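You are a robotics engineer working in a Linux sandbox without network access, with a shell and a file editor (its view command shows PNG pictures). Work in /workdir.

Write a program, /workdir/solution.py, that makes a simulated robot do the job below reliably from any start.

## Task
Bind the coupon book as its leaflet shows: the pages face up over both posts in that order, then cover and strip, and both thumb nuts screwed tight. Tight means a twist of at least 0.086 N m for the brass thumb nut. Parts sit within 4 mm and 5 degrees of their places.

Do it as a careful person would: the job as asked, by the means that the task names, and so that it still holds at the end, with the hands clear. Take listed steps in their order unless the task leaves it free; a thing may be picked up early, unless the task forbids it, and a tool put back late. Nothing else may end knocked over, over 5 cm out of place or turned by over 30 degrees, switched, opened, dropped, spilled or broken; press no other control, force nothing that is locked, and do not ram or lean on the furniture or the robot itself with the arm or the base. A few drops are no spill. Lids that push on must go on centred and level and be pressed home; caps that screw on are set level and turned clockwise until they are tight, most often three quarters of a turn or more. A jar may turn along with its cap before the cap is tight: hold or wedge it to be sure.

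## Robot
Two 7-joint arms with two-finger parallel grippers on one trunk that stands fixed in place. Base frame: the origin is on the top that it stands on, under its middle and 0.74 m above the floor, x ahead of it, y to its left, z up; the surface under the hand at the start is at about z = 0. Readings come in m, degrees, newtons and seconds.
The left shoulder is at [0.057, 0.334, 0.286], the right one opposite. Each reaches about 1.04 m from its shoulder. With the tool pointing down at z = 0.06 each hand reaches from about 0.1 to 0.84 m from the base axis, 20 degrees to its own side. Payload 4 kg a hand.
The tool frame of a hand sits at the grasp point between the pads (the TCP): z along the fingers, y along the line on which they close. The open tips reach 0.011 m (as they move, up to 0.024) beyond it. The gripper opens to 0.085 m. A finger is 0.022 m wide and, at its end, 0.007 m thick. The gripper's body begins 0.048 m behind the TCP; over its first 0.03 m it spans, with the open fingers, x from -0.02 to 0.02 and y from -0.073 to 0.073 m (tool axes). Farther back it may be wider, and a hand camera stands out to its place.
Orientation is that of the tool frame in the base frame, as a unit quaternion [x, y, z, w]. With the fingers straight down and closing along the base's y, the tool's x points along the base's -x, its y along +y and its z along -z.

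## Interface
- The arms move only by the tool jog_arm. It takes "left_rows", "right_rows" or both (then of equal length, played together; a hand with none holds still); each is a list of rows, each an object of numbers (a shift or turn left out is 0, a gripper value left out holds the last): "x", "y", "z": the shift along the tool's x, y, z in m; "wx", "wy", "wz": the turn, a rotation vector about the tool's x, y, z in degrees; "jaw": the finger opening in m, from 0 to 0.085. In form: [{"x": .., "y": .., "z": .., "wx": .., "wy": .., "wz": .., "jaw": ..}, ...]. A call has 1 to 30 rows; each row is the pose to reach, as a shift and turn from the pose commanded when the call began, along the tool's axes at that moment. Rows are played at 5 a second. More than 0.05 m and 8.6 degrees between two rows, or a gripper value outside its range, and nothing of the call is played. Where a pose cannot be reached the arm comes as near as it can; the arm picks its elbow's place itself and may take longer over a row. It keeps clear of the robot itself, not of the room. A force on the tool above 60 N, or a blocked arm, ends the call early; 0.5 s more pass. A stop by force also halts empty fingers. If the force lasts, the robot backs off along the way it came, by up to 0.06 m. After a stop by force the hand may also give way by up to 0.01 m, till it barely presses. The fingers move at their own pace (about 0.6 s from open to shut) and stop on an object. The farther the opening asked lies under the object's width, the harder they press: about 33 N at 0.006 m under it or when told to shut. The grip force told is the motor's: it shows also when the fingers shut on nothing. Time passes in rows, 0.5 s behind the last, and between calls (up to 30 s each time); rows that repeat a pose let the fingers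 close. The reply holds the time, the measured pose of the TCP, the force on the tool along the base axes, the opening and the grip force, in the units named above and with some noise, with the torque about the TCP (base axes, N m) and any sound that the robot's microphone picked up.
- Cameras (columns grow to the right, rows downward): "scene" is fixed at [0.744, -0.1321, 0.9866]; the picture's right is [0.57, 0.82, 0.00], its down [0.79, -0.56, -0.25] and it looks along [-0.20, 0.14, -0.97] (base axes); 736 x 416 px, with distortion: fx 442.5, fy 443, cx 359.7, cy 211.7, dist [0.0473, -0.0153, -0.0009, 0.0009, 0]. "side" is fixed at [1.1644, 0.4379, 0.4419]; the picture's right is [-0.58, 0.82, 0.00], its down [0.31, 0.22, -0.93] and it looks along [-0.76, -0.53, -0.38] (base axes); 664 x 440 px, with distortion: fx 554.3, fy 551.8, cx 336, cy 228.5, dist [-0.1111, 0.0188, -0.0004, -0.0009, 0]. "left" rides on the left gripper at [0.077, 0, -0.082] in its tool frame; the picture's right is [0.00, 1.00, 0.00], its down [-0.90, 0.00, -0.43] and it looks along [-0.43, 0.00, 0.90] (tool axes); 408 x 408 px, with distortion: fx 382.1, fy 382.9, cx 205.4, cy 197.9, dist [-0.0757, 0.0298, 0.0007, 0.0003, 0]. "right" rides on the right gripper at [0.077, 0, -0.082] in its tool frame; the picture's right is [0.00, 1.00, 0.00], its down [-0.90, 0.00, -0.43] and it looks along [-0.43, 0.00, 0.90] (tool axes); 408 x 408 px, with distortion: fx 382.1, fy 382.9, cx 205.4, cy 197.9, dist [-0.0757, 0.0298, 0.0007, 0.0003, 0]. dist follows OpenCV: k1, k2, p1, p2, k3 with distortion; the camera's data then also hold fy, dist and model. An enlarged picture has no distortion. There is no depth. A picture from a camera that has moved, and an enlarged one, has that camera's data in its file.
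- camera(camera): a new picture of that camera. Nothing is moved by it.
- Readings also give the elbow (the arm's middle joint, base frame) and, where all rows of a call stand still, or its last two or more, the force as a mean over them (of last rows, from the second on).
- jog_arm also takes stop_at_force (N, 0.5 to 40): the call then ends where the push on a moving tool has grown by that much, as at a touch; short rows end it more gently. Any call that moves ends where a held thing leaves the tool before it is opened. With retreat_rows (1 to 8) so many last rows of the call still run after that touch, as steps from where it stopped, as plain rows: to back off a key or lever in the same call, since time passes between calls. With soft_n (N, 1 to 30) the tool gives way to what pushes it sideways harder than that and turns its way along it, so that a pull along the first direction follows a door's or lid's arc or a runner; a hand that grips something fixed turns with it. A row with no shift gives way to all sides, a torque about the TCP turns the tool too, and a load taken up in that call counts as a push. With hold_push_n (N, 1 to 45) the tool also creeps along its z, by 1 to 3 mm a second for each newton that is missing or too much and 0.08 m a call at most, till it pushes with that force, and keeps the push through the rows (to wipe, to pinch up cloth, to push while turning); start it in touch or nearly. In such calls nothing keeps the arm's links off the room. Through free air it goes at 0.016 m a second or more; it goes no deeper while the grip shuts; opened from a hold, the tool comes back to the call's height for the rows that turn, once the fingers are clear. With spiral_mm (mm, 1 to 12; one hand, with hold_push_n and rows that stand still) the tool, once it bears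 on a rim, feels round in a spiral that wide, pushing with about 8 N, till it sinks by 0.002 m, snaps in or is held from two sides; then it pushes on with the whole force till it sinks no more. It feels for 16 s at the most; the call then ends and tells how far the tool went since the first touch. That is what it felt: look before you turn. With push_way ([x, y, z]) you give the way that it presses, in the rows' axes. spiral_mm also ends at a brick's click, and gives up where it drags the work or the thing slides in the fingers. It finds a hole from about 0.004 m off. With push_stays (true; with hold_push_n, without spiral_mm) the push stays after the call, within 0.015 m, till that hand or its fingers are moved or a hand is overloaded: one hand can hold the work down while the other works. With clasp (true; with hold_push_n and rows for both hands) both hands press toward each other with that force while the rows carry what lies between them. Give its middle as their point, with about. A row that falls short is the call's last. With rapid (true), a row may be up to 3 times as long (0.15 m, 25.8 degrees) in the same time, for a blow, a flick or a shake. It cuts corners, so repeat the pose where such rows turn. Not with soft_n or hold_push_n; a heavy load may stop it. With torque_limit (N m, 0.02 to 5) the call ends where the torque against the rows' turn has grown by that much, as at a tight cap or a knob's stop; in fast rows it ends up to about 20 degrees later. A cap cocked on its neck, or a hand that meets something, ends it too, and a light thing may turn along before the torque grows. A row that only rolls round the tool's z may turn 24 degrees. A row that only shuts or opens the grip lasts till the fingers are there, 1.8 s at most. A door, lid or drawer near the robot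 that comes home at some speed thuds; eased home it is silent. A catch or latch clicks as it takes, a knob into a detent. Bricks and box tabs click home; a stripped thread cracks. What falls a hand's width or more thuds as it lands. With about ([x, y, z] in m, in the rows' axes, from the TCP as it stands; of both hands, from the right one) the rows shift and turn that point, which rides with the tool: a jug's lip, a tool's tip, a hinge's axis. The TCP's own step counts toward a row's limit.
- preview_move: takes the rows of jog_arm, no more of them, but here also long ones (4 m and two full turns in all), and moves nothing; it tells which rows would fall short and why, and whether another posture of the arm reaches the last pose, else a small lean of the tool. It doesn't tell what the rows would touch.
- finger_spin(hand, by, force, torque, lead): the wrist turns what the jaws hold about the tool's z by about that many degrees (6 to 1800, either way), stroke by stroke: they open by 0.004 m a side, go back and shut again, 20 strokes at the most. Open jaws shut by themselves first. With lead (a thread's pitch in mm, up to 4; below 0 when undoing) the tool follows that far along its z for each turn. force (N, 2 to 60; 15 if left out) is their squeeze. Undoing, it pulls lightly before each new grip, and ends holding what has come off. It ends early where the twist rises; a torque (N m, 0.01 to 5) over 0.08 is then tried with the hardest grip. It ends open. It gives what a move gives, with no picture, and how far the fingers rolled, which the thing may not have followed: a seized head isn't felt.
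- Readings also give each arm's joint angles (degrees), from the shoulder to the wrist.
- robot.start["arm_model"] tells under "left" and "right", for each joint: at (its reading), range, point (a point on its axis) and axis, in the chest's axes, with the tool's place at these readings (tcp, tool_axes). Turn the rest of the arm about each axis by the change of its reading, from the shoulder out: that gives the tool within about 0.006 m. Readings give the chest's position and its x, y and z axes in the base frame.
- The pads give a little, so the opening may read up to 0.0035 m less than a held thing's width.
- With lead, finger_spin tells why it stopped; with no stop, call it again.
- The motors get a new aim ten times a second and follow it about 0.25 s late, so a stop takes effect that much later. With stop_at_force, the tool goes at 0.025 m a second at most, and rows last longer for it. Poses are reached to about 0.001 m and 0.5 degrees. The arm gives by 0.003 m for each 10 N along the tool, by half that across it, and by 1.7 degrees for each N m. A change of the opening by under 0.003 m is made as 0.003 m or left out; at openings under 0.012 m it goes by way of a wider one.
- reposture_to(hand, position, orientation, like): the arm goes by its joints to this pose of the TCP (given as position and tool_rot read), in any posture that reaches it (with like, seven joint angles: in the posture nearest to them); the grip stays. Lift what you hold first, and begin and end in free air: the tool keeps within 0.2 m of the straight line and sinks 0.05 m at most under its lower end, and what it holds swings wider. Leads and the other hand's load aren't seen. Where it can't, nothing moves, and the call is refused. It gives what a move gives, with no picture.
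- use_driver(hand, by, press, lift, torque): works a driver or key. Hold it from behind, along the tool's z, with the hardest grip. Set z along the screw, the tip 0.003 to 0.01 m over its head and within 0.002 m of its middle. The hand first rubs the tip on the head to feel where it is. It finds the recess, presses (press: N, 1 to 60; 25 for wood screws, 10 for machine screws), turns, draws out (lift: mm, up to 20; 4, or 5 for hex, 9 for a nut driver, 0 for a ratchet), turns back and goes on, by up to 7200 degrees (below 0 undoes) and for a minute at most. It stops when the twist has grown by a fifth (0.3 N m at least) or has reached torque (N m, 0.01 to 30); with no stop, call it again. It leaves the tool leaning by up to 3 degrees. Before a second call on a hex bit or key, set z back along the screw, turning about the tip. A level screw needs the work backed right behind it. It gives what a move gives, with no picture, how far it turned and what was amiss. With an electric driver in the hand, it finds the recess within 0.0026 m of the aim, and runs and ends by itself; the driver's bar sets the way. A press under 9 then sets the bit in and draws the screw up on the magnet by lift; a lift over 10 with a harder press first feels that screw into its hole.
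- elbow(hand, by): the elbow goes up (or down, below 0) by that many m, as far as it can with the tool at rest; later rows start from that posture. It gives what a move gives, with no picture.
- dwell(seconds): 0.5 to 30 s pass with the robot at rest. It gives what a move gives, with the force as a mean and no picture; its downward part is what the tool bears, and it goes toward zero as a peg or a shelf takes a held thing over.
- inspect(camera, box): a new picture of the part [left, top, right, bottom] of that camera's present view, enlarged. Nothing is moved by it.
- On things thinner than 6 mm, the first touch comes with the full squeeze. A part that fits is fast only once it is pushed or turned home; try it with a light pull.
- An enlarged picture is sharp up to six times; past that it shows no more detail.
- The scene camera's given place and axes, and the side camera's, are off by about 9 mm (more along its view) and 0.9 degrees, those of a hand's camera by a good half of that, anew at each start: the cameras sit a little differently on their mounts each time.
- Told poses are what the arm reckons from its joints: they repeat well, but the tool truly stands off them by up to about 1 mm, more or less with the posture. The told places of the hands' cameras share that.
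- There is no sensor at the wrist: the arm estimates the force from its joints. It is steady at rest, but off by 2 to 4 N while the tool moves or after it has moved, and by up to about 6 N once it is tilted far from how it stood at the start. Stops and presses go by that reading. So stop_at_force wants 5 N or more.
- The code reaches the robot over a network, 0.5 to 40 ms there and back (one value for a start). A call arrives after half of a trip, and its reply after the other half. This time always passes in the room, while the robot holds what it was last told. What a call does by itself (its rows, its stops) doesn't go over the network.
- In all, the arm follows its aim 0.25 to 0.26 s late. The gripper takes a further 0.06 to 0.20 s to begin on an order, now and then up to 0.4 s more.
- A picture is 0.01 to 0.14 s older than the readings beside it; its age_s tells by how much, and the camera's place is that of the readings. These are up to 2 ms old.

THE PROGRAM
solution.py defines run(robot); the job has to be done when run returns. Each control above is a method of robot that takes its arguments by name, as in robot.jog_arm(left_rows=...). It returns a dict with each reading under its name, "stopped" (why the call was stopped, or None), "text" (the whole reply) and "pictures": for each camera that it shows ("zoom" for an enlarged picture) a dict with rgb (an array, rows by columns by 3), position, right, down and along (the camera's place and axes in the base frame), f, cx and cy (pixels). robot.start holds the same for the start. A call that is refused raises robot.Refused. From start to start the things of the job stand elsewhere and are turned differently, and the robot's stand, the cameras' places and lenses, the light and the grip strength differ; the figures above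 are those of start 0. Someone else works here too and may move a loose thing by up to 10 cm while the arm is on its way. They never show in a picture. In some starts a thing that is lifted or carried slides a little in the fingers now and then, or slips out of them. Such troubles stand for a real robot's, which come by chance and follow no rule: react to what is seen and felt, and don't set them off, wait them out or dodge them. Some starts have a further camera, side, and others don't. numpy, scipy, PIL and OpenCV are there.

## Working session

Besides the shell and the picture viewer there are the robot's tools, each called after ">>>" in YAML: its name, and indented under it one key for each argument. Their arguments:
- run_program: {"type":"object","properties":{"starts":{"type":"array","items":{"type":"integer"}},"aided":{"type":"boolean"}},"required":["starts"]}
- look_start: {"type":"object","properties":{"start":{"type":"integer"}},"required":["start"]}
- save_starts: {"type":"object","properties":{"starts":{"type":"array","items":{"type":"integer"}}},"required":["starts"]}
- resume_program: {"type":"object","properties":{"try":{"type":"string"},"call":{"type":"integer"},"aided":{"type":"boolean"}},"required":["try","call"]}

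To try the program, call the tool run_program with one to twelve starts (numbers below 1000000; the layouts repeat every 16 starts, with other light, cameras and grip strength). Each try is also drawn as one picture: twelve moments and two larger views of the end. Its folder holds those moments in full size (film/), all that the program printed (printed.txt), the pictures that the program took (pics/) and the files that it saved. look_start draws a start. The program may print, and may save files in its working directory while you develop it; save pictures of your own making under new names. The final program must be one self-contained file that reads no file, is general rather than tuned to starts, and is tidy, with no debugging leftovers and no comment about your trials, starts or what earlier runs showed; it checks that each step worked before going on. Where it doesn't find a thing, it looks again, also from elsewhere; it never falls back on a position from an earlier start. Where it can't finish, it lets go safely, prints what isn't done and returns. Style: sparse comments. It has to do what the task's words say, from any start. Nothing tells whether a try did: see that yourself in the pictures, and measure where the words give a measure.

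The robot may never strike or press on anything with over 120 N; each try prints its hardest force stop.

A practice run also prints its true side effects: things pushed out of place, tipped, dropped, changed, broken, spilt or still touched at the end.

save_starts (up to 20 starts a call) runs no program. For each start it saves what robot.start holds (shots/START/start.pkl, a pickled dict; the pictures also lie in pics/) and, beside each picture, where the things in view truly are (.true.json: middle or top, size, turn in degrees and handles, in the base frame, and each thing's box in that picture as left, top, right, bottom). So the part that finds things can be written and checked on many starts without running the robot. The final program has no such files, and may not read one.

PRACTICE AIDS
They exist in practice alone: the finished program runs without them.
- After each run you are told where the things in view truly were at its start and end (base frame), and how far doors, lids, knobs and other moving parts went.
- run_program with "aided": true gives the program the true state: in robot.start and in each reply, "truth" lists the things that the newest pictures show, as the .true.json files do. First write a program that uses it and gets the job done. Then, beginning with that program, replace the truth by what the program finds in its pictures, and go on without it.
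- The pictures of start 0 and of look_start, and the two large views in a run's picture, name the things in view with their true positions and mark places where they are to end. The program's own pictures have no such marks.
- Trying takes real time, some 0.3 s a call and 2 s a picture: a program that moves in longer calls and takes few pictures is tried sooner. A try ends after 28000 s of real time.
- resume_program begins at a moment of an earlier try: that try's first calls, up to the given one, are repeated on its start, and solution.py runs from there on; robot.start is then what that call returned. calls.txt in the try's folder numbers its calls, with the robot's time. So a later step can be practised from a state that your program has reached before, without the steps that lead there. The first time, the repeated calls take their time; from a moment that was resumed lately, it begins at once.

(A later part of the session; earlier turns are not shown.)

View /tmp/a.png

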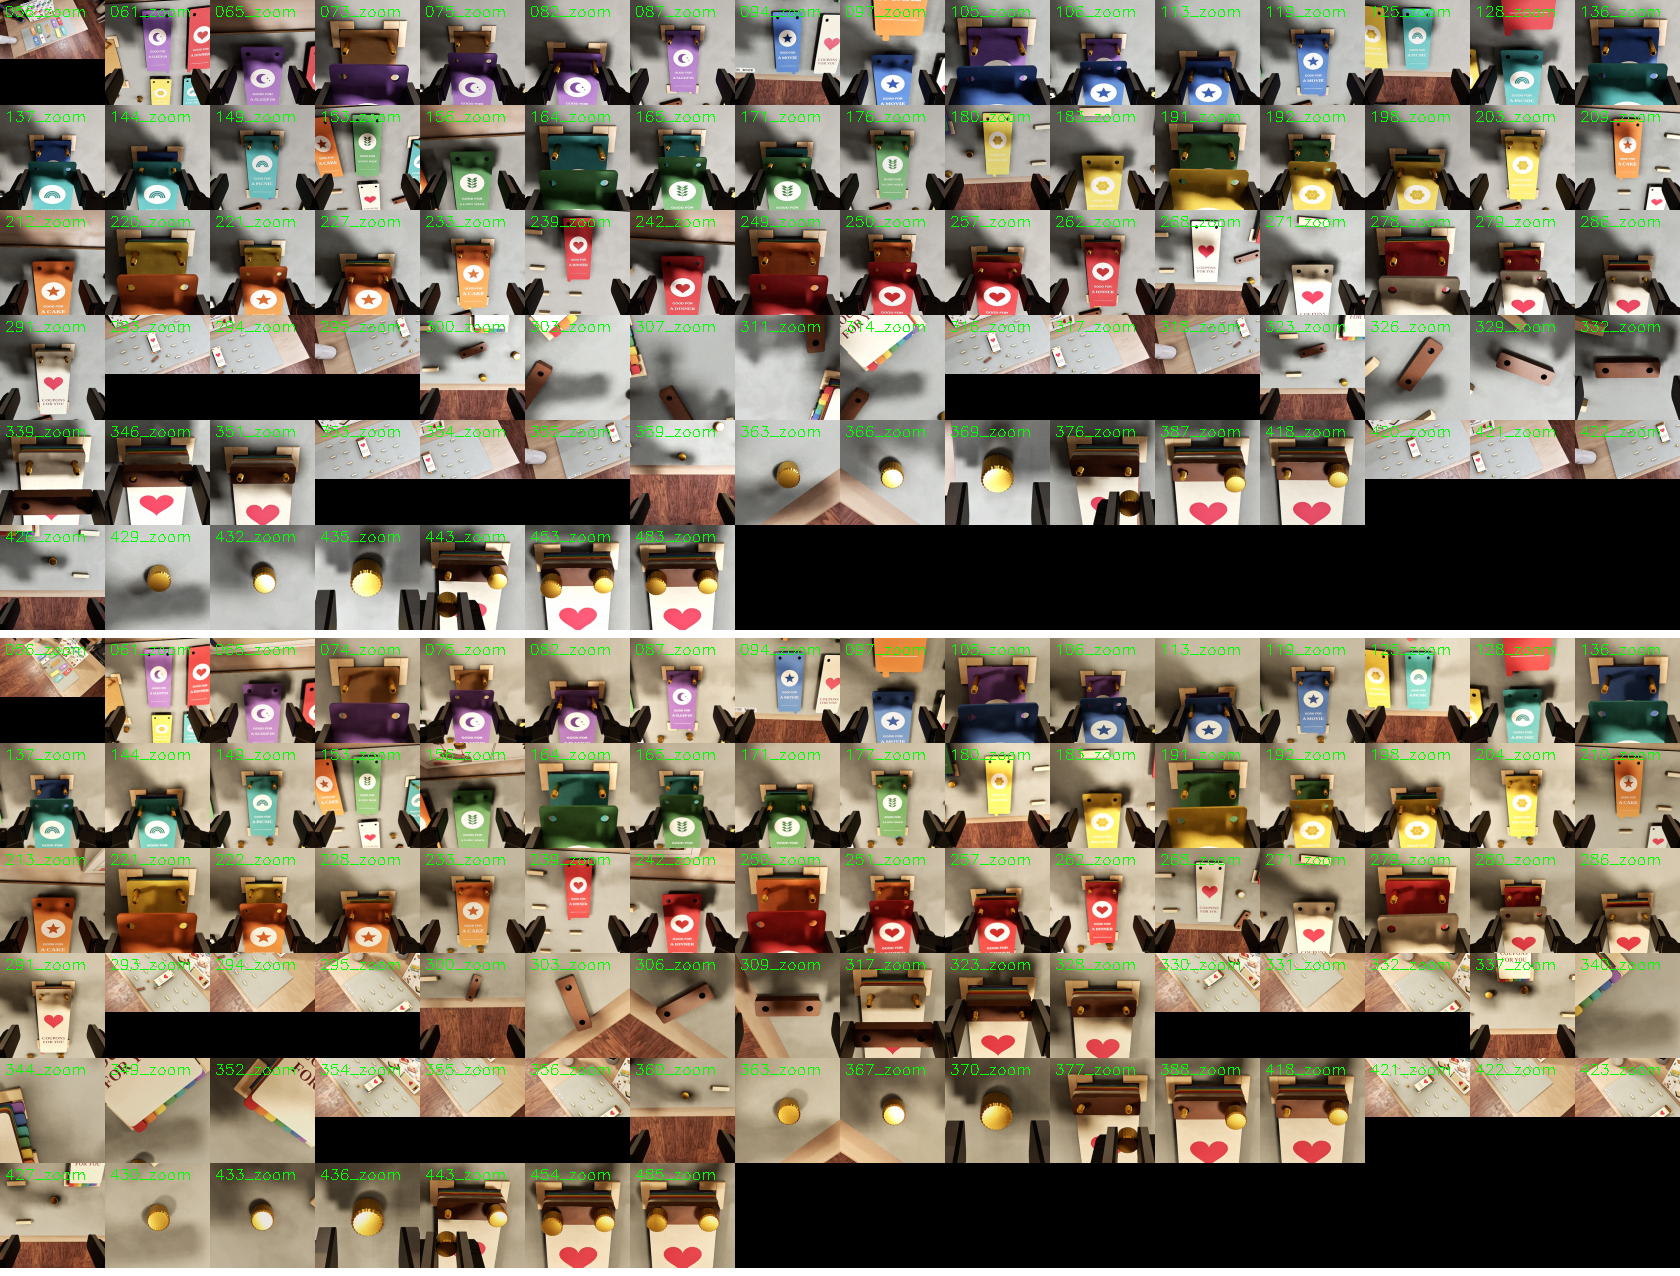

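View /tmp/b.png

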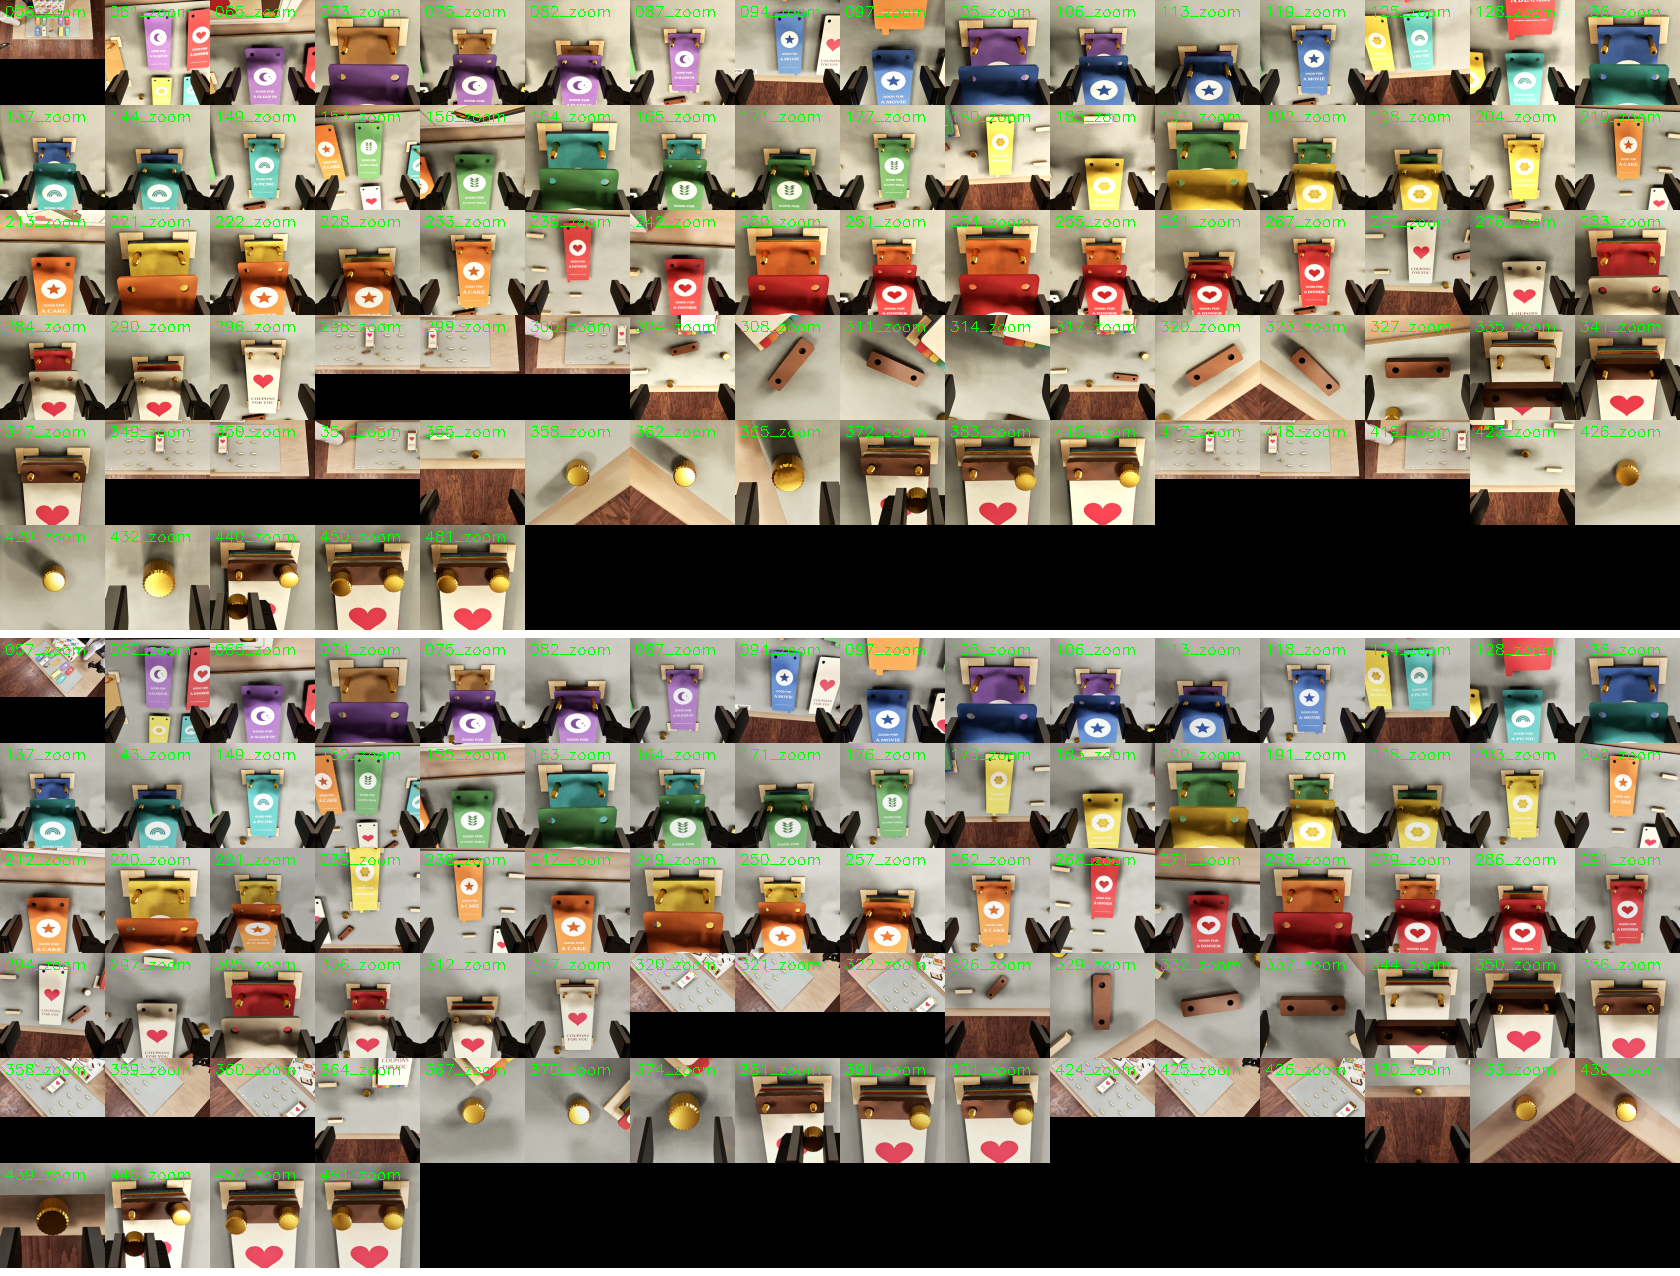

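View /tmp/c.png

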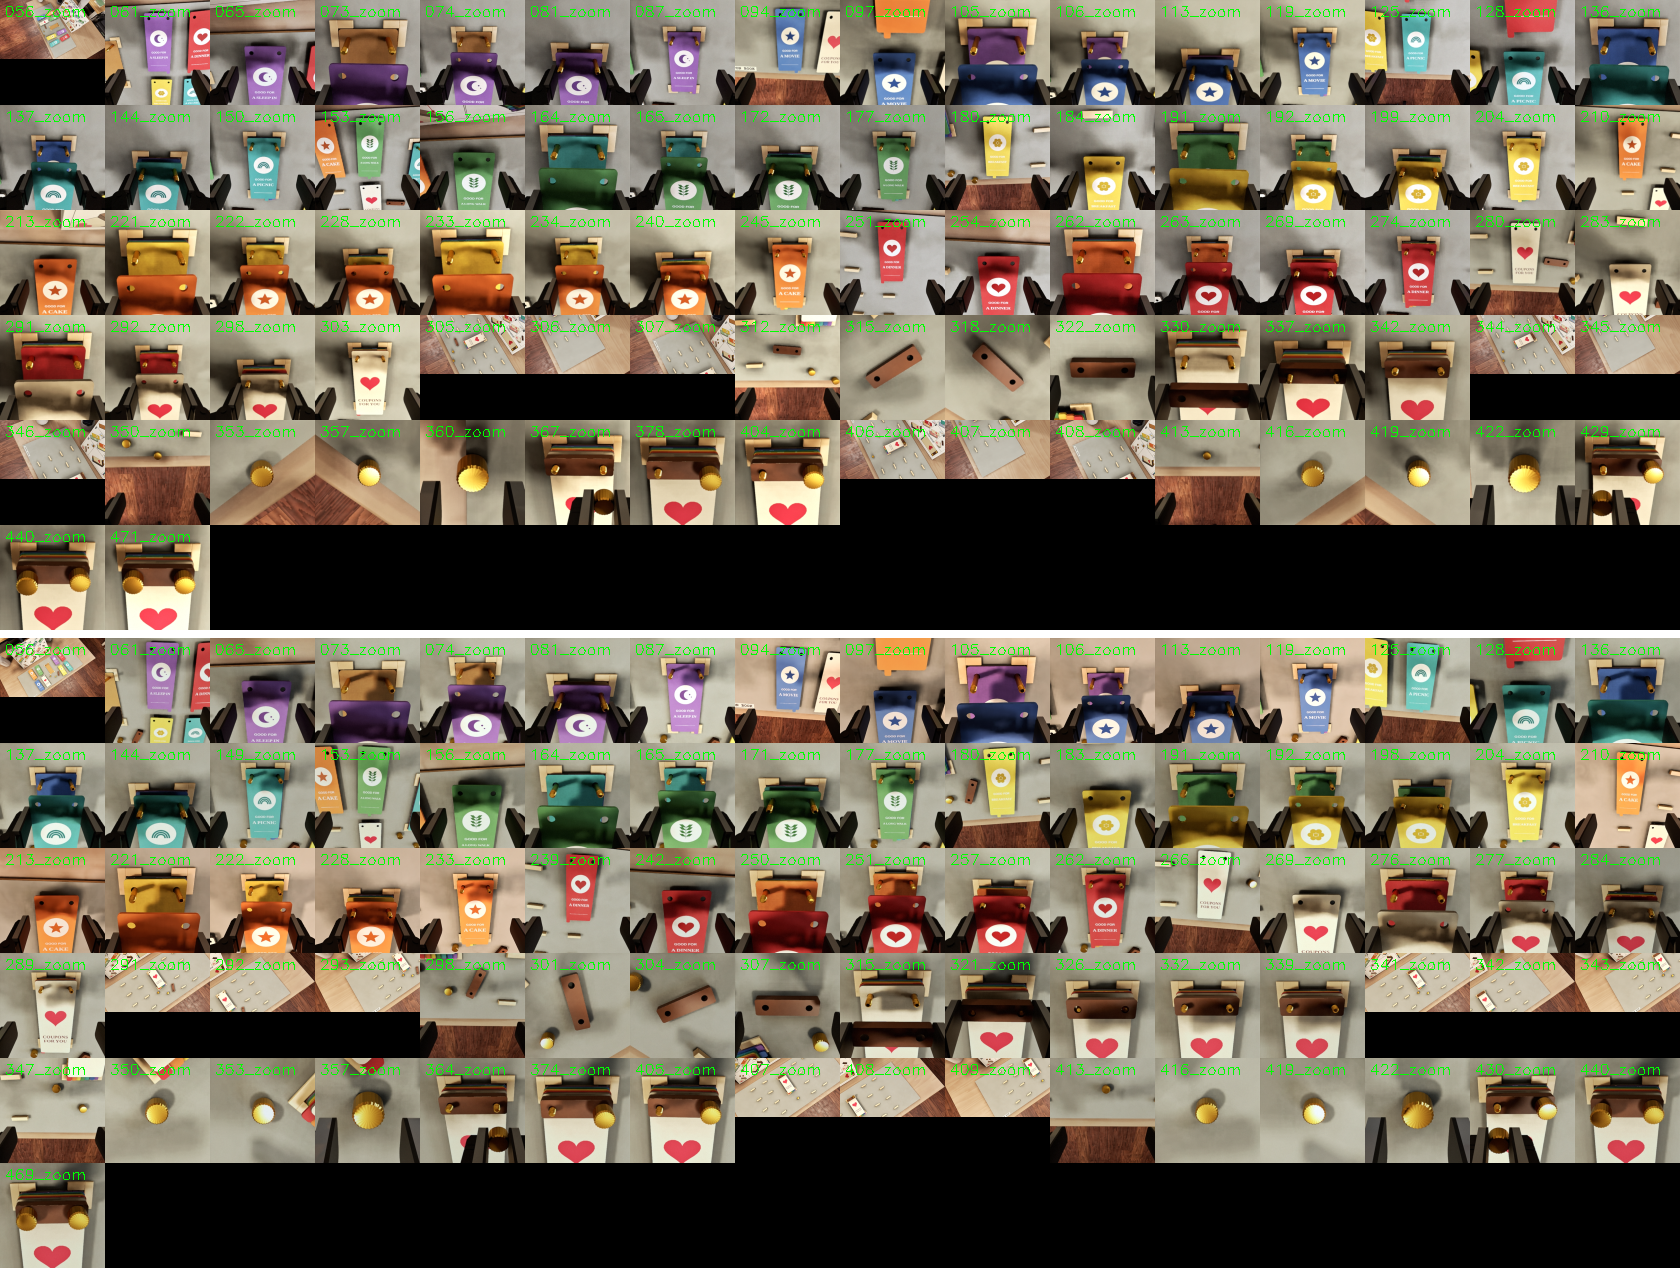

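View /tmp/d.png

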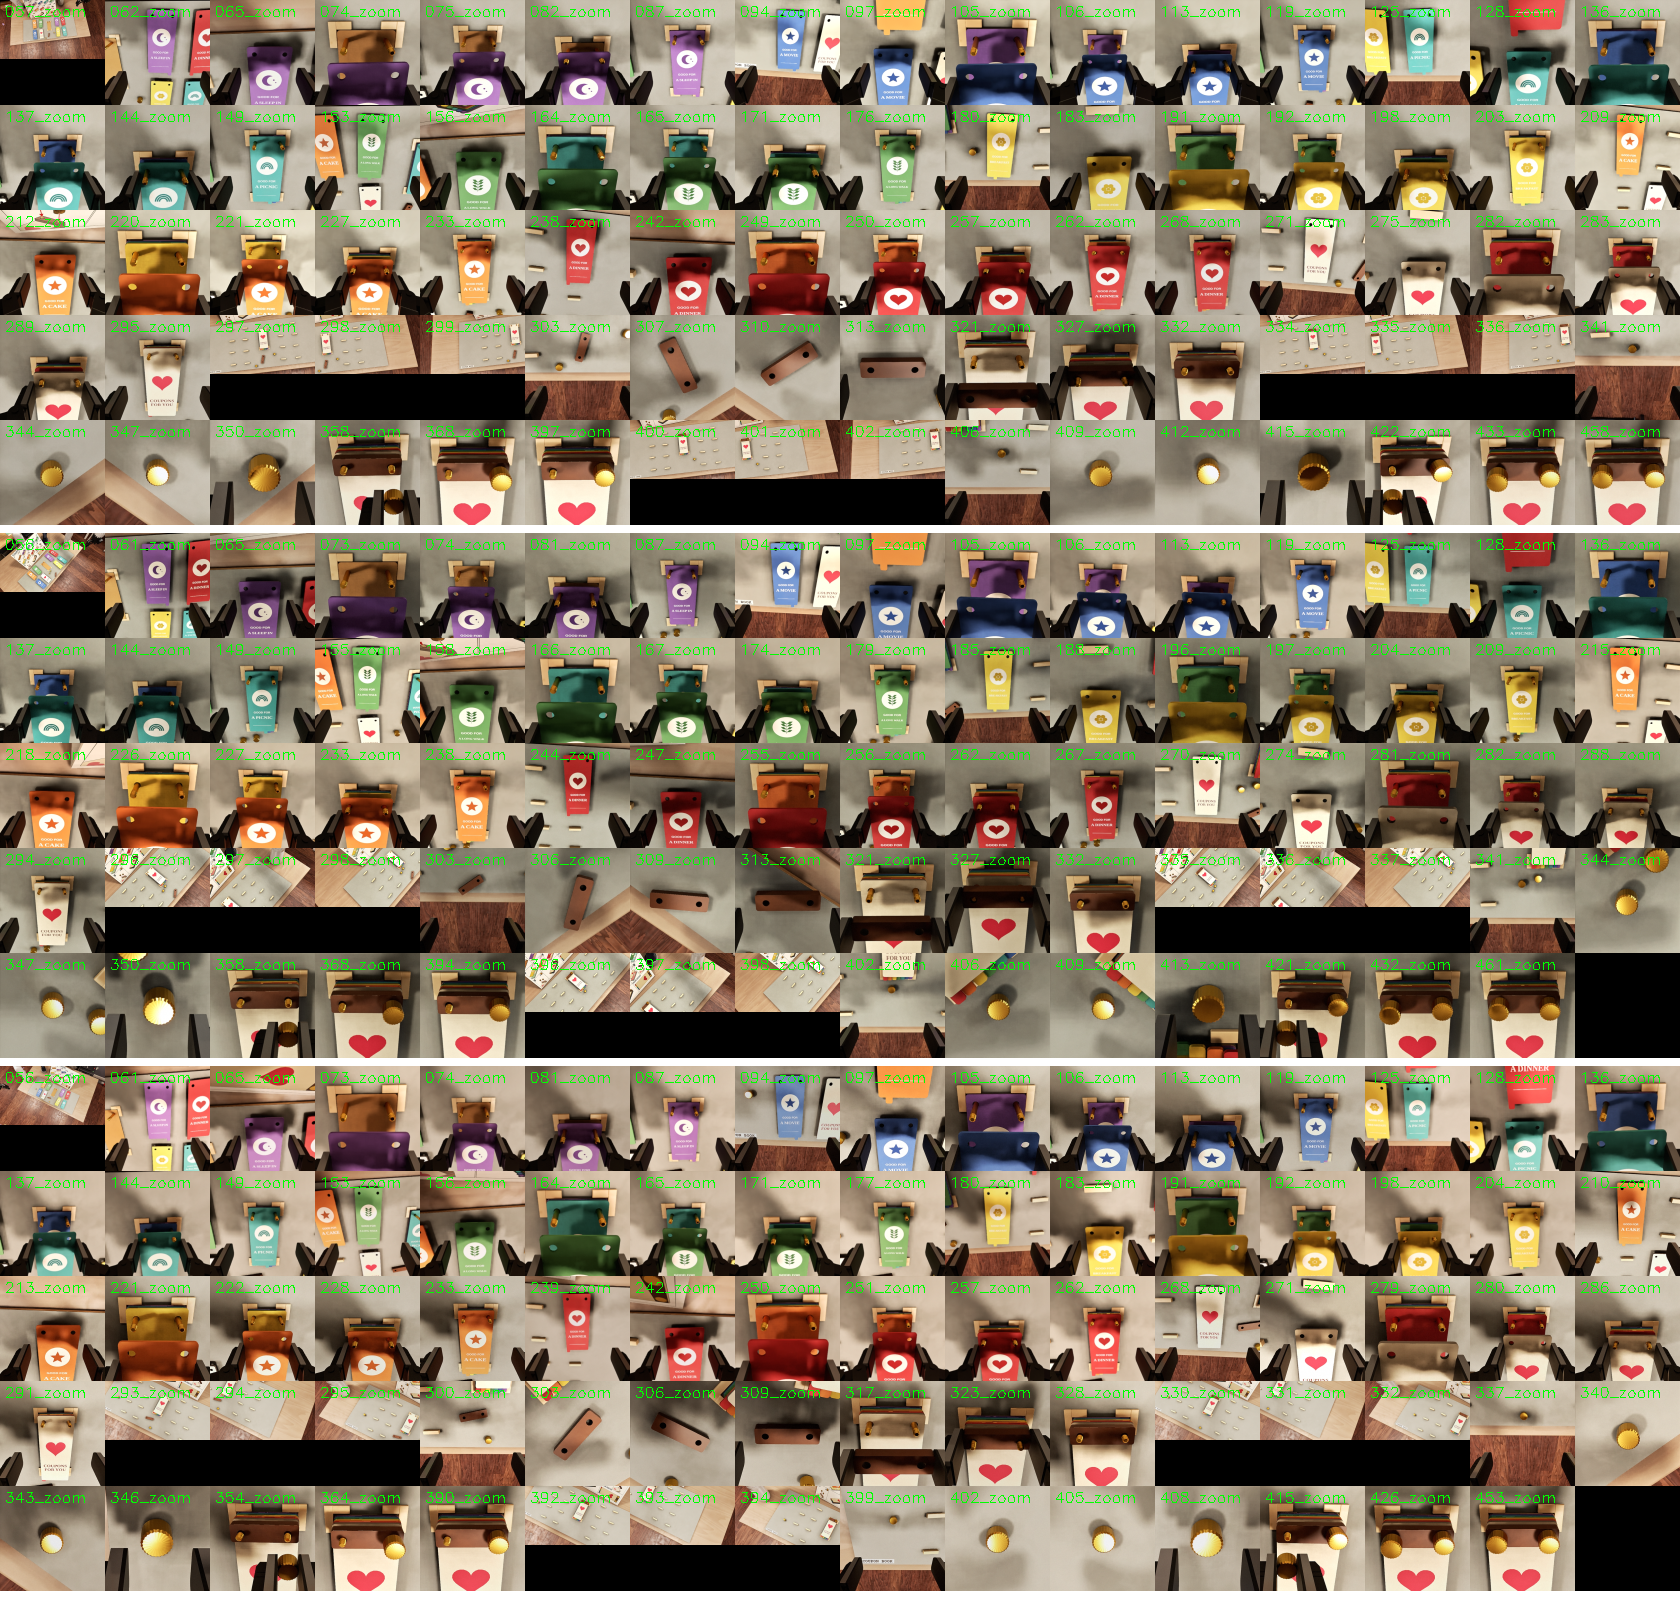

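>>> run_program:
  starts: [412333,634575,840005,850007,860010,870012,880005,890007,900010,910012,920013,930015]

```text
start 412333: the program ran to its end; ended at 1007 s after 413 calls; force stops 0; side effects: none; picture: runs/039_start412333/film.png
truly, at the start (base frame, m): purple coupon page middle [0.504, 0.167, 0.019], turned 43.0 degrees; blue coupon page middle [0.379, -0.195, 0.019], turned 48.0 degrees; teal coupon page middle [0.69, 0.116, 0.019], turned 47.0 degrees; green coupon page middle [0.328, -0.01, 0.019], turned 42.0 degrees; yellow coupon page middle [0.622, 0.049, 0.019], turned 42.0 degrees; orange coupon page middle [0.261, -0.077, 0.019], turned 47.0 degrees; red coupon page middle [0.572, 0.235, 0.019], turned 48.0 degrees; cream heart cover middle [0.443, -0.125, 0.02], turned 47.0 degrees; walnut binding strip middle [0.515, -0.065, 0.013], turned -123.0 degrees; brass thumb nut middle [0.294, -0.231, 0.015], turned 116.0 degrees; brass thumb nut middle [0.578, -0.081, 0.015], turned 41.0 degrees; coupon book leaflet middle [0.275, 0.237, 0.133], turned 40.0 degrees; coupon book back middle [0.453, 0.042, 0.027], turned 45.0 degrees; coupon book board middle [0.474, 0.021, 0.009], turned 45.0 degrees
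truly, at the end (base frame, m): purple coupon page middle [0.456, 0.04, 0.013], turned 46.0 degrees; blue coupon page middle [0.455, 0.04, 0.015], turned 45.0 degrees; teal coupon page middle [0.456, 0.04, 0.017], turned 45.0 degrees; green coupon page middle [0.455, 0.04, 0.019], turned 45.0 degrees; yellow coupon page middle [0.456, 0.041, 0.021], turned 46.0 degrees; orange coupon page middle [0.455, 0.04, 0.023], turned 45.0 degrees; red coupon page middle [0.456, 0.04, 0.025], turned 46.0 degrees; cream heart cover middle [0.453, 0.043, 0.027], turned 45.0 degrees; walnut binding strip middle [0.41, 0.084, 0.033], turned -135.0 degrees; brass thumb nut middle [0.397, 0.071, 0.043], turned 10.0 degrees; brass thumb nut middle [0.424, 0.098, 0.043], turned -73.0 degrees; coupon book leaflet middle [0.275, 0.237, 0.133], turned 40.0 degrees; old order card middle [-0.025, 0.548, 0.161], turned 48.0 degrees

start 634575: the program ran to its end; ended at 1465 s after 650 calls; force stops 0; side effects: none; picture: runs/039_start634575/film.png
truly, at the start (base frame, m): purple coupon page middle [0.389, 0.225, 0.019], turned 88.0 degrees; blue coupon page middle [0.555, -0.12, 0.019], turned 93.0 degrees; teal coupon page middle [0.556, 0.32, 0.019], turned 92.0 degrees; green coupon page middle [0.388, -0.025, 0.019], turned 87.0 degrees; yellow coupon page middle [0.556, 0.225, 0.019], turned 87.0 degrees; orange coupon page middle [0.388, -0.12, 0.019], turned 92.0 degrees; red coupon page middle [0.389, 0.32, 0.019], turned 93.0 degrees; cream heart cover middle [0.552, -0.025, 0.02], turned 92.0 degrees; walnut binding strip middle [0.657, 0.073, 0.008], turned -85.0 degrees; brass thumb nut middle [0.656, -0.011, 0.007], turned 86.0 degrees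; brass thumb nut middle [0.57, 0.168, 0.015], turned -98.0 degrees; coupon book leaflet middle [0.178, 0.017, 0.133], turned 94.0 degrees; coupon book back middle [0.44, 0.1, 0.027], turned 90.0 degrees; coupon book board middle [0.47, 0.1, 0.009], turned 90.0 degrees
truly, at the end (base frame, m): purple coupon page middle [0.445, 0.1, 0.013], turned 89.0 degrees; blue coupon page middle [0.445, 0.1, 0.015], turned 89.0 degrees; teal coupon page middle [0.445, 0.1, 0.017], turned 89.0 degrees; green coupon page middle [0.444, 0.1, 0.019], turned 89.0 degrees; yellow coupon page middle [0.444, 0.1, 0.021], turned 89.0 degrees; orange coupon page middle [0.444, 0.1, 0.023], turned 90.0 degrees; red coupon page middle [0.444, 0.1, 0.025], turned 89.0 degrees; cream heart cover middle [0.441, 0.1, 0.027], turned 89.0 degrees; walnut binding strip middle [0.381, 0.101, 0.033], turned 89.0 degrees; brass thumb nut middle [0.381, 0.082, 0.043], turned -145.0 degrees; brass thumb nut middle [0.381, 0.12, 0.043], turned -2.0 degrees

start 840005: the program ran to its end; ended at 1067 s after 451 calls; force stops 0; side effects: none; picture: runs/039_start840005/film.png
truly, at the start (base frame, m): purple coupon page middle [0.504, 0.167, 0.019], turned 43.0 degrees; blue coupon page middle [0.379, -0.195, 0.019], turned 48.0 degrees; teal coupon page middle [0.69, 0.116, 0.019], turned 47.0 degrees; green coupon page middle [0.328, -0.01, 0.019], turned 42.0 degrees; yellow coupon page middle [0.622, 0.049, 0.019], turned 42.0 degrees; orange coupon page middle [0.261, -0.077, 0.019], turned 47.0 degrees; red coupon page middle [0.572, 0.235, 0.019], turned 48.0 degrees; cream heart cover middle [0.443, -0.125, 0.02], turned 47.0 degrees; walnut binding strip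 middle [0.601, -0.104, 0.008], turned 48.0 degrees; brass thumb nut middle [0.383, -0.281, 0.015], turned -104.0 degrees; brass thumb nut middle [0.462, -0.068, 0.015], turned 109.0 degrees; coupon book leaflet middle [0.269, 0.238, 0.133], turned 48.0 degrees; coupon book board middle [0.474, 0.021, 0.009], turned 45.0 degrees; coupon book back middle [0.453, 0.042, 0.027], turned 45.0 degrees
truly, at the end (base frame, m): purple coupon page middle [0.456, 0.041, 0.013], turned 45.0 degrees; blue coupon page middle [0.456, 0.041, 0.015], turned 46.0 degrees; teal coupon page middle [0.455, 0.041, 0.017], turned 45.0 degrees; green coupon page middle [0.455, 0.041, 0.019], turned 45.0 degrees; yellow coupon page middle [0.456, 0.041, 0.021], turned 45.0 degrees; orange coupon page middle [0.455, 0.041, 0.023], turned 45.0 degrees; red coupon page middle [0.455, 0.041, 0.025], turned 45.0 degrees; cream heart cover middle [0.453, 0.044, 0.027], turned 45.0 degrees; walnut binding strip middle [0.41, 0.086, 0.033], turned -135.0 degrees; brass thumb nut middle [0.397, 0.072, 0.043], turned 158.0 degrees; brass thumb nut middle [0.424, 0.099, 0.043], turned 6.0 degrees; coupon book leaflet middle [0.269, 0.238, 0.133], turned 48.0 degrees

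start 850007: the program ran to its end; ended at 1111 s after 471 calls; force stops 0; side effects: none; picture: runs/039_start850007/film.png
truly, at the start (base frame, m): purple coupon page middle [0.328, 0.01, 0.019], turned 133.0 degrees; blue coupon page middle [0.69, -0.116, 0.019], turned 138.0 degrees; teal coupon page middle [0.379, 0.195, 0.019], turned 137.0 degrees; green coupon page middle [0.505, -0.167, 0.019], turned 132.0 degrees; yellow coupon page middle [0.446, 0.128, 0.019], turned 132.0 degrees; orange coupon page middle [0.572, -0.234, 0.019], turned 137.0 degrees; red coupon page middle [0.26, 0.077, 0.019], turned 138.0 degrees; cream heart cover middle [0.62, -0.051, 0.02], turned 137.0 degrees; walnut binding strip middle [0.527, 0.085, 0.013], turned 83.0 degrees; brass thumb nut middle [0.762, -0.119, 0.015], turned -37.0 degrees; brass thumb nut middle [0.573, -0.019, 0.015], turned 95.0 degrees; coupon book back middle [0.453, -0.042, 0.027], turned 135.0 degrees; coupon book board middle [0.474, -0.021, 0.009], turned 135.0 degrees; coupon book leaflet middle [0.26, -0.226, 0.133], turned 133.0 degrees
truly, at the end (base frame, m): purple coupon page middle [0.456, -0.039, 0.013], turned 135.0 degrees; blue coupon page middle [0.455, -0.039, 0.015], turned 135.0 degrees; teal coupon page middle [0.455, -0.039, 0.017], turned 135.0 degrees; green coupon page middle [0.456, -0.039, 0.019], turned 135.0 degrees; yellow coupon page middle [0.456, -0.039, 0.021], turned 135.0 degrees; orange coupon page middle [0.456, -0.039, 0.023], turned 135.0 degrees; red coupon page middle [0.455, -0.039, 0.025], turned 135.0 degrees; cream heart cover middle [0.453, -0.042, 0.027], turned 135.0 degrees; walnut binding strip middle [0.41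, -0.084, 0.033], turned 135.0 degrees; brass thumb nut middle [0.424, -0.097, 0.043], turned 102.0 degrees; brass thumb nut middle [0.397, -0.07, 0.043], turned 79.0 degrees; coupon book leaflet middle [0.26, -0.226, 0.133], turned 133.0 degrees

start 860010: the simulator could not run this start; take another

start 870012: the program ran to its end; ended at 1010 s after 414 calls; force stops 0; side effects: none; picture: runs/039_start870012/film.png
truly, at the start (base frame, m): purple coupon page middle [0.389, 0.025, 0.019], turned 88.0 degrees; blue coupon page middle [0.555, -0.32, 0.019], turned 93.0 degrees; teal coupon page middle [0.556, 0.12, 0.019], turned 92.0 degrees; green coupon page middle [0.388, -0.225, 0.019], turned 87.0 degrees; yellow coupon page middle [0.556, 0.025, 0.019], turned 87.0 degrees; orange coupon page middle [0.388, -0.32, 0.019], turned 92.0 degrees; red coupon page middle [0.389, 0.12, 0.019], turned 93.0 degrees; cream heart cover middle [0.552, -0.225, 0.02], turned 92.0 degrees; walnut binding strip middle [0.617, -0.042, 0.013], turned -8.0 degrees; brass thumb nut middle [0.621, -0.392, 0.015], turned -2.0 degrees; brass thumb nut middle [0.543, -0.158, 0.015], turned -108.0 degrees; coupon book back middle [0.44, -0.1, 0.027], turned 90.0 degrees; coupon book board middle [0.47, -0.1, 0.009], turned 90.0 degrees; coupon book leaflet middle [0.176, -0.064, 0.133], turned 90.0 degrees
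truly, at the end (base frame, m): purple coupon page middle [0.444, -0.1, 0.013], turned 90.0 degrees; blue coupon page middle [0.444, -0.1, 0.015], turned 89.0 degrees; teal coupon page middle [0.445, -0.1, 0.017], turned 90.0 degrees; green coupon page middle [0.445, -0.101, 0.019], turned 90.0 degrees; yellow coupon page middle [0.445, -0.1, 0.021], turned 90.0 degrees; orange coupon page middle [0.445, -0.1, 0.023], turned 90.0 degrees; red coupon page middle [0.444, -0.1, 0.025], turned 89.0 degrees; cream heart cover middle [0.441, -0.1, 0.027], turned 89.0 degrees; walnut binding strip middle [0.381, -0.1, 0.033], turned -91.0 degrees; brass thumb nut middle [0.381, -0.081, 0.043], turned -37.0 degrees; brass thumb nut middle [0.381, -0.119, 0.043], turned -159.0 degrees

start 880005: the program ran to its end; ended at 1093 s after 449 calls; force stops 0; side effects: none; picture: runs/039_start880005/film.png
truly, at the start (base frame, m): purple coupon page middle [0.504, 0.167, 0.019], turned 43.0 degrees; blue coupon page middle [0.379, -0.195, 0.019], turned 48.0 degrees; teal coupon page middle [0.69, 0.116, 0.019], turned 47.0 degrees; green coupon page middle [0.328, -0.01, 0.019], turned 42.0 degrees; yellow coupon page middle [0.622, 0.049, 0.019], turned 42.0 degrees; orange coupon page middle [0.261, -0.077, 0.019], turned 47.0 degrees; red coupon page middle [0.572, 0.235, 0.019], turned 48.0 degrees; cream heart cover middle [0.443, -0.125, 0.02], turned 47.0 degrees; walnut binding strip middle [0.601, -0.104, 0.008], turned 48.0 degrees; brass thumb nut middle [0.383, -0.281, 0.015], turned -104.0 degrees; brass thumb nut middle [0.462, -0.068, 0.015], turned 109.0 degrees; coupon book leaflet middle [0.269, 0.238, 0.133], turned 48.0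 degrees; coupon book board middle [0.474, 0.021, 0.009], turned 45.0 degrees; coupon book back middle [0.453, 0.042, 0.027], turned 45.0 degrees
truly, at the end (base frame, m): purple coupon page middle [0.456, 0.039, 0.013], turned 45.0 degrees; blue coupon page middle [0.456, 0.039, 0.015], turned 45.0 degrees; teal coupon page middle [0.456, 0.04, 0.017], turned 45.0 degrees; green coupon page middle [0.455, 0.039, 0.019], turned 45.0 degrees; yellow coupon page middle [0.456, 0.04, 0.021], turned 45.0 degrees; orange coupon page middle [0.455, 0.039, 0.023], turned 45.0 degrees; red coupon page middle [0.456, 0.039, 0.025], turned 45.0 degrees; cream heart cover middle [0.453, 0.042, 0.027], turned 45.0 degrees; walnut binding strip middle [0.41, 0.084, 0.033], turned -135.0 degrees; brass thumb nut middle [0.397, 0.071, 0.043], turned 157.0 degrees; brass thumb nut middle [0.424, 0.098, 0.043], turned 8.0 degrees; coupon book leaflet middle [0.269, 0.238, 0.133], turned 48.0 degrees

start 890007: the program ran to its end; ended at 1146 s after 486 calls; force stops 0; side effects: none; picture: runs/039_start890007/film.png
truly, at the start (base frame, m): purple coupon page middle [0.328, 0.01, 0.019], turned 133.0 degrees; blue coupon page middle [0.69, -0.116, 0.019], turned 138.0 degrees; teal coupon page middle [0.379, 0.195, 0.019], turned 137.0 degrees; green coupon page middle [0.505, -0.167, 0.019], turned 132.0 degrees; yellow coupon page middle [0.446, 0.128, 0.019], turned 132.0 degrees; orange coupon page middle [0.572, -0.234, 0.019], turned 137.0 degrees; red coupon page middle [0.26, 0.077, 0.019], turned 138.0 degrees; cream heart cover middle [0.62, -0.051, 0.02], turned 137.0 degrees; walnut binding strip middle [0.527, 0.085, 0.013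], turned 83.0 degrees; brass thumb nut middle [0.762, -0.119, 0.015], turned -37.0 degrees; brass thumb nut middle [0.573, -0.019, 0.015], turned 95.0 degrees; coupon book leaflet middle [0.26, -0.226, 0.133], turned 133.0 degrees; coupon book back middle [0.453, -0.042, 0.027], turned 135.0 degrees; coupon book board middle [0.474, -0.021, 0.009], turned 135.0 degrees
truly, at the end (base frame, m): purple coupon page middle [0.455, -0.039, 0.013], turned 135.0 degrees; blue coupon page middle [0.456, -0.04, 0.015], turned 135.0 degrees; teal coupon page middle [0.455, -0.039, 0.017], turned 135.0 degrees; green coupon page middle [0.455, -0.039, 0.019], turned 135.0 degrees; yellow coupon page middle [0.455, -0.039, 0.021], turned 135.0 degrees; orange coupon page middle [0.455, -0.039, 0.023], turned 135.0 degrees; red coupon page middle [0.455, -0.039, 0.025], turned 135.0 degrees; cream heart cover middle [0.453, -0.042, 0.027], turned 135.0 degrees; walnut binding strip middle [0.41, -0.084, 0.033], turned 135.0 degrees; brass thumb nut middle [0.424, -0.098, 0.043], turned 112.0 degrees; brass thumb nut middle [0.397, -0.071, 0.043], turned 79.0 degrees; coupon book leaflet middle [0.26, -0.226, 0.133], turned 133.0 degrees

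start 900010: the simulator could not run this start; take another

start 910012: the program ran to its end; ended at 1083 s after 466 calls; force stops 0; side effects: none; picture: runs/039_start910012/film.png
truly, at the start (base frame, m): purple coupon page middle [0.389, 0.025, 0.019], turned 88.0 degrees; blue coupon page middle [0.555, -0.32, 0.019], turned 93.0 degrees; teal coupon page middle [0.556, 0.12, 0.019], turned 92.0 degrees; green coupon page middle [0.388, -0.225, 0.019], turned 87.0 degrees; yellow coupon page middle [0.556, 0.025, 0.019], turned 87.0 degrees; orange coupon page middle [0.388, -0.32, 0.019], turned 92.0 degrees; red coupon page middle [0.389, 0.12, 0.019], turned 93.0 degrees; cream heart cover middle [0.552, -0.225, 0.02], turned 92.0 degrees; walnut binding strip middle [0.617, -0.042, 0.013], turned -8.0 degrees; brass thumb nut middle [0.621, -0.392, 0.015], turned -2.0 degrees; brass thumb nut middle [0.543, -0.158, 0.015], turned -108.0 degrees; coupon book back middle [0.44, -0.1, 0.027], turned 90.0 degrees; coupon book board middle [0.47, -0.1, 0.009], turned 90.0 degrees; coupon book leaflet middle [0.176, -0.064, 0.133], turned 90.0 degrees
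truly, at the end (base frame, m): purple coupon page middle [0.444, -0.1, 0.013], turned 91.0 degrees; blue coupon page middle [0.444, -0.099, 0.015], turned 91.0 degrees; teal coupon page middle [0.444, -0.101, 0.017], turned 90.0 degrees; green coupon page middle [0.444, -0.1, 0.019], turned 90.0 degrees; yellow coupon page middle [0.444, -0.1, 0.021], turned 91.0 degrees; orange coupon page middle [0.443, -0.1, 0.023], turned 91.0 degrees; red coupon page middle [0.443, -0.1, 0.025], turned 91.0 degrees; cream heart cover middle [0.44, -0.1, 0.027], turned 90.0 degrees; walnut binding strip middle [0.38, -0.101, 0.033], turned -90.0 degrees; brass thumb nut middle [0.38, -0.12, 0.043], turned 29.0 degrees; brass thumb nut middle [0.38, -0.082, 0.043], turned -103.0 degrees

start 920013: the program ran to its end; ended at 1072 s after 435 calls; force stops 0; side effects: none; picture: runs/039_start920013/film.png
truly, at the start (base frame, m): purple coupon page middle [0.504, 0.167, 0.019], turned 43.0 degrees; blue coupon page middle [0.379, -0.195, 0.019], turned 48.0 degrees; teal coupon page middle [0.69, 0.116, 0.019], turned 47.0 degrees; green coupon page middle [0.328, -0.01, 0.019], turned 42.0 degrees; yellow coupon page middle [0.622, 0.049, 0.019], turned 42.0 degrees; orange coupon page middle [0.261, -0.077, 0.019], turned 47.0 degrees; red coupon page middle [0.572, 0.235, 0.019], turned 48.0 degrees; cream heart cover middle [0.443, -0.125, 0.02], turned 47.0 degrees; walnut binding strip middle [0.515, -0.065, 0.013], turned -123.0 degrees; brass thumb nut middle [0.294, -0.231, 0.015], turned 116.0 degrees; brass thumb nut middle [0.578, -0.081, 0.015], turned 41.0 degrees; coupon book leaflet middle [0.275, 0.237, 0.133], turned 40.0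 degrees; coupon book board middle [0.474, 0.021, 0.009], turned 45.0 degrees; coupon book back middle [0.453, 0.042, 0.027], turned 45.0 degrees
truly, at the end (base frame, m): purple coupon page middle [0.456, 0.04, 0.013], turned 45.0 degrees; blue coupon page middle [0.455, 0.04, 0.015], turned 45.0 degrees; teal coupon page middle [0.456, 0.04, 0.017], turned 45.0 degrees; green coupon page middle [0.456, 0.04, 0.019], turned 45.0 degrees; yellow coupon page middle [0.456, 0.04, 0.021], turned 45.0 degrees; orange coupon page middle [0.455, 0.04, 0.023], turned 45.0 degrees; red coupon page middle [0.455, 0.04, 0.025], turned 45.0 degrees; cream heart cover middle [0.453, 0.043, 0.027], turned 45.0 degrees; walnut binding strip middle [0.41, 0.085, 0.033], turned -135.0 degrees; brass thumb nut middle [0.397, 0.072, 0.043], turned -11.0 degrees; brass thumb nut middle [0.424, 0.099, 0.043], turned -73.0 degrees; coupon book leaflet middle [0.275, 0.237, 0.133], turned 40.0 degrees; old order card middle [-0.025, 0.548, 0.161], turned 48.0 degrees

start 930015: the program ran to its end; ended at 1279 s after 551 calls; force stops 0; side effects: none; picture: runs/039_start930015/film.png
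truly, at the start (base frame, m): purple coupon page middle [0.389, 0.225, 0.019], turned 88.0 degrees; blue coupon page middle [0.555, -0.12, 0.019], turned 93.0 degrees; teal coupon page middle [0.556, 0.32, 0.019], turned 92.0 degrees; green coupon page middle [0.388, -0.025, 0.019], turned 87.0 degrees; yellow coupon page middle [0.556, 0.225, 0.019], turned 87.0 degrees; orange coupon page middle [0.388, -0.12, 0.019], turned 92.0 degrees; red coupon page middle [0.389, 0.32, 0.019], turned 93.0 degrees; cream heart cover middle [0.552, -0.025, 0.02], turned 92.0 degrees; walnut binding strip middle [0.657, 0.073, 0.008], turned -85.0 degrees; brass thumb nut middle [0.656, -0.011, 0.007], turned 86.0 degrees; brass thumb nut middle [0.57, 0.168, 0.015], turned -98.0 degrees
truly, at the end (base frame, m): purple coupon page middle [0.443, 0.033, 0.014], turned 35.0 degrees; blue coupon page middle [0.444, 0.033, 0.016], turned 36.0 degrees; teal coupon page middle [0.444, 0.033, 0.018], turned 35.0 degrees; green coupon page middle [0.445, 0.033, 0.02], turned 36.0 degrees; yellow coupon page middle [0.445, 0.034, 0.022], turned 36.0 degrees; orange coupon page middle [0.444, 0.034, 0.024], turned 36.0 degrees; red coupon page middle [0.445, 0.034, 0.026], turned 36.0 degrees; cream heart cover middle [0.442, 0.037, 0.029], turned 36.0 degrees; walnut binding strip middle [0.408, 0.086, 0.034], turned 36.0 degrees; brass thumb nut middle [0.393, 0.075, 0.045], turned 123.0 degrees; brass thumb nut middle [0.423, 0.097, 0.043], turned -137.0 degrees
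```

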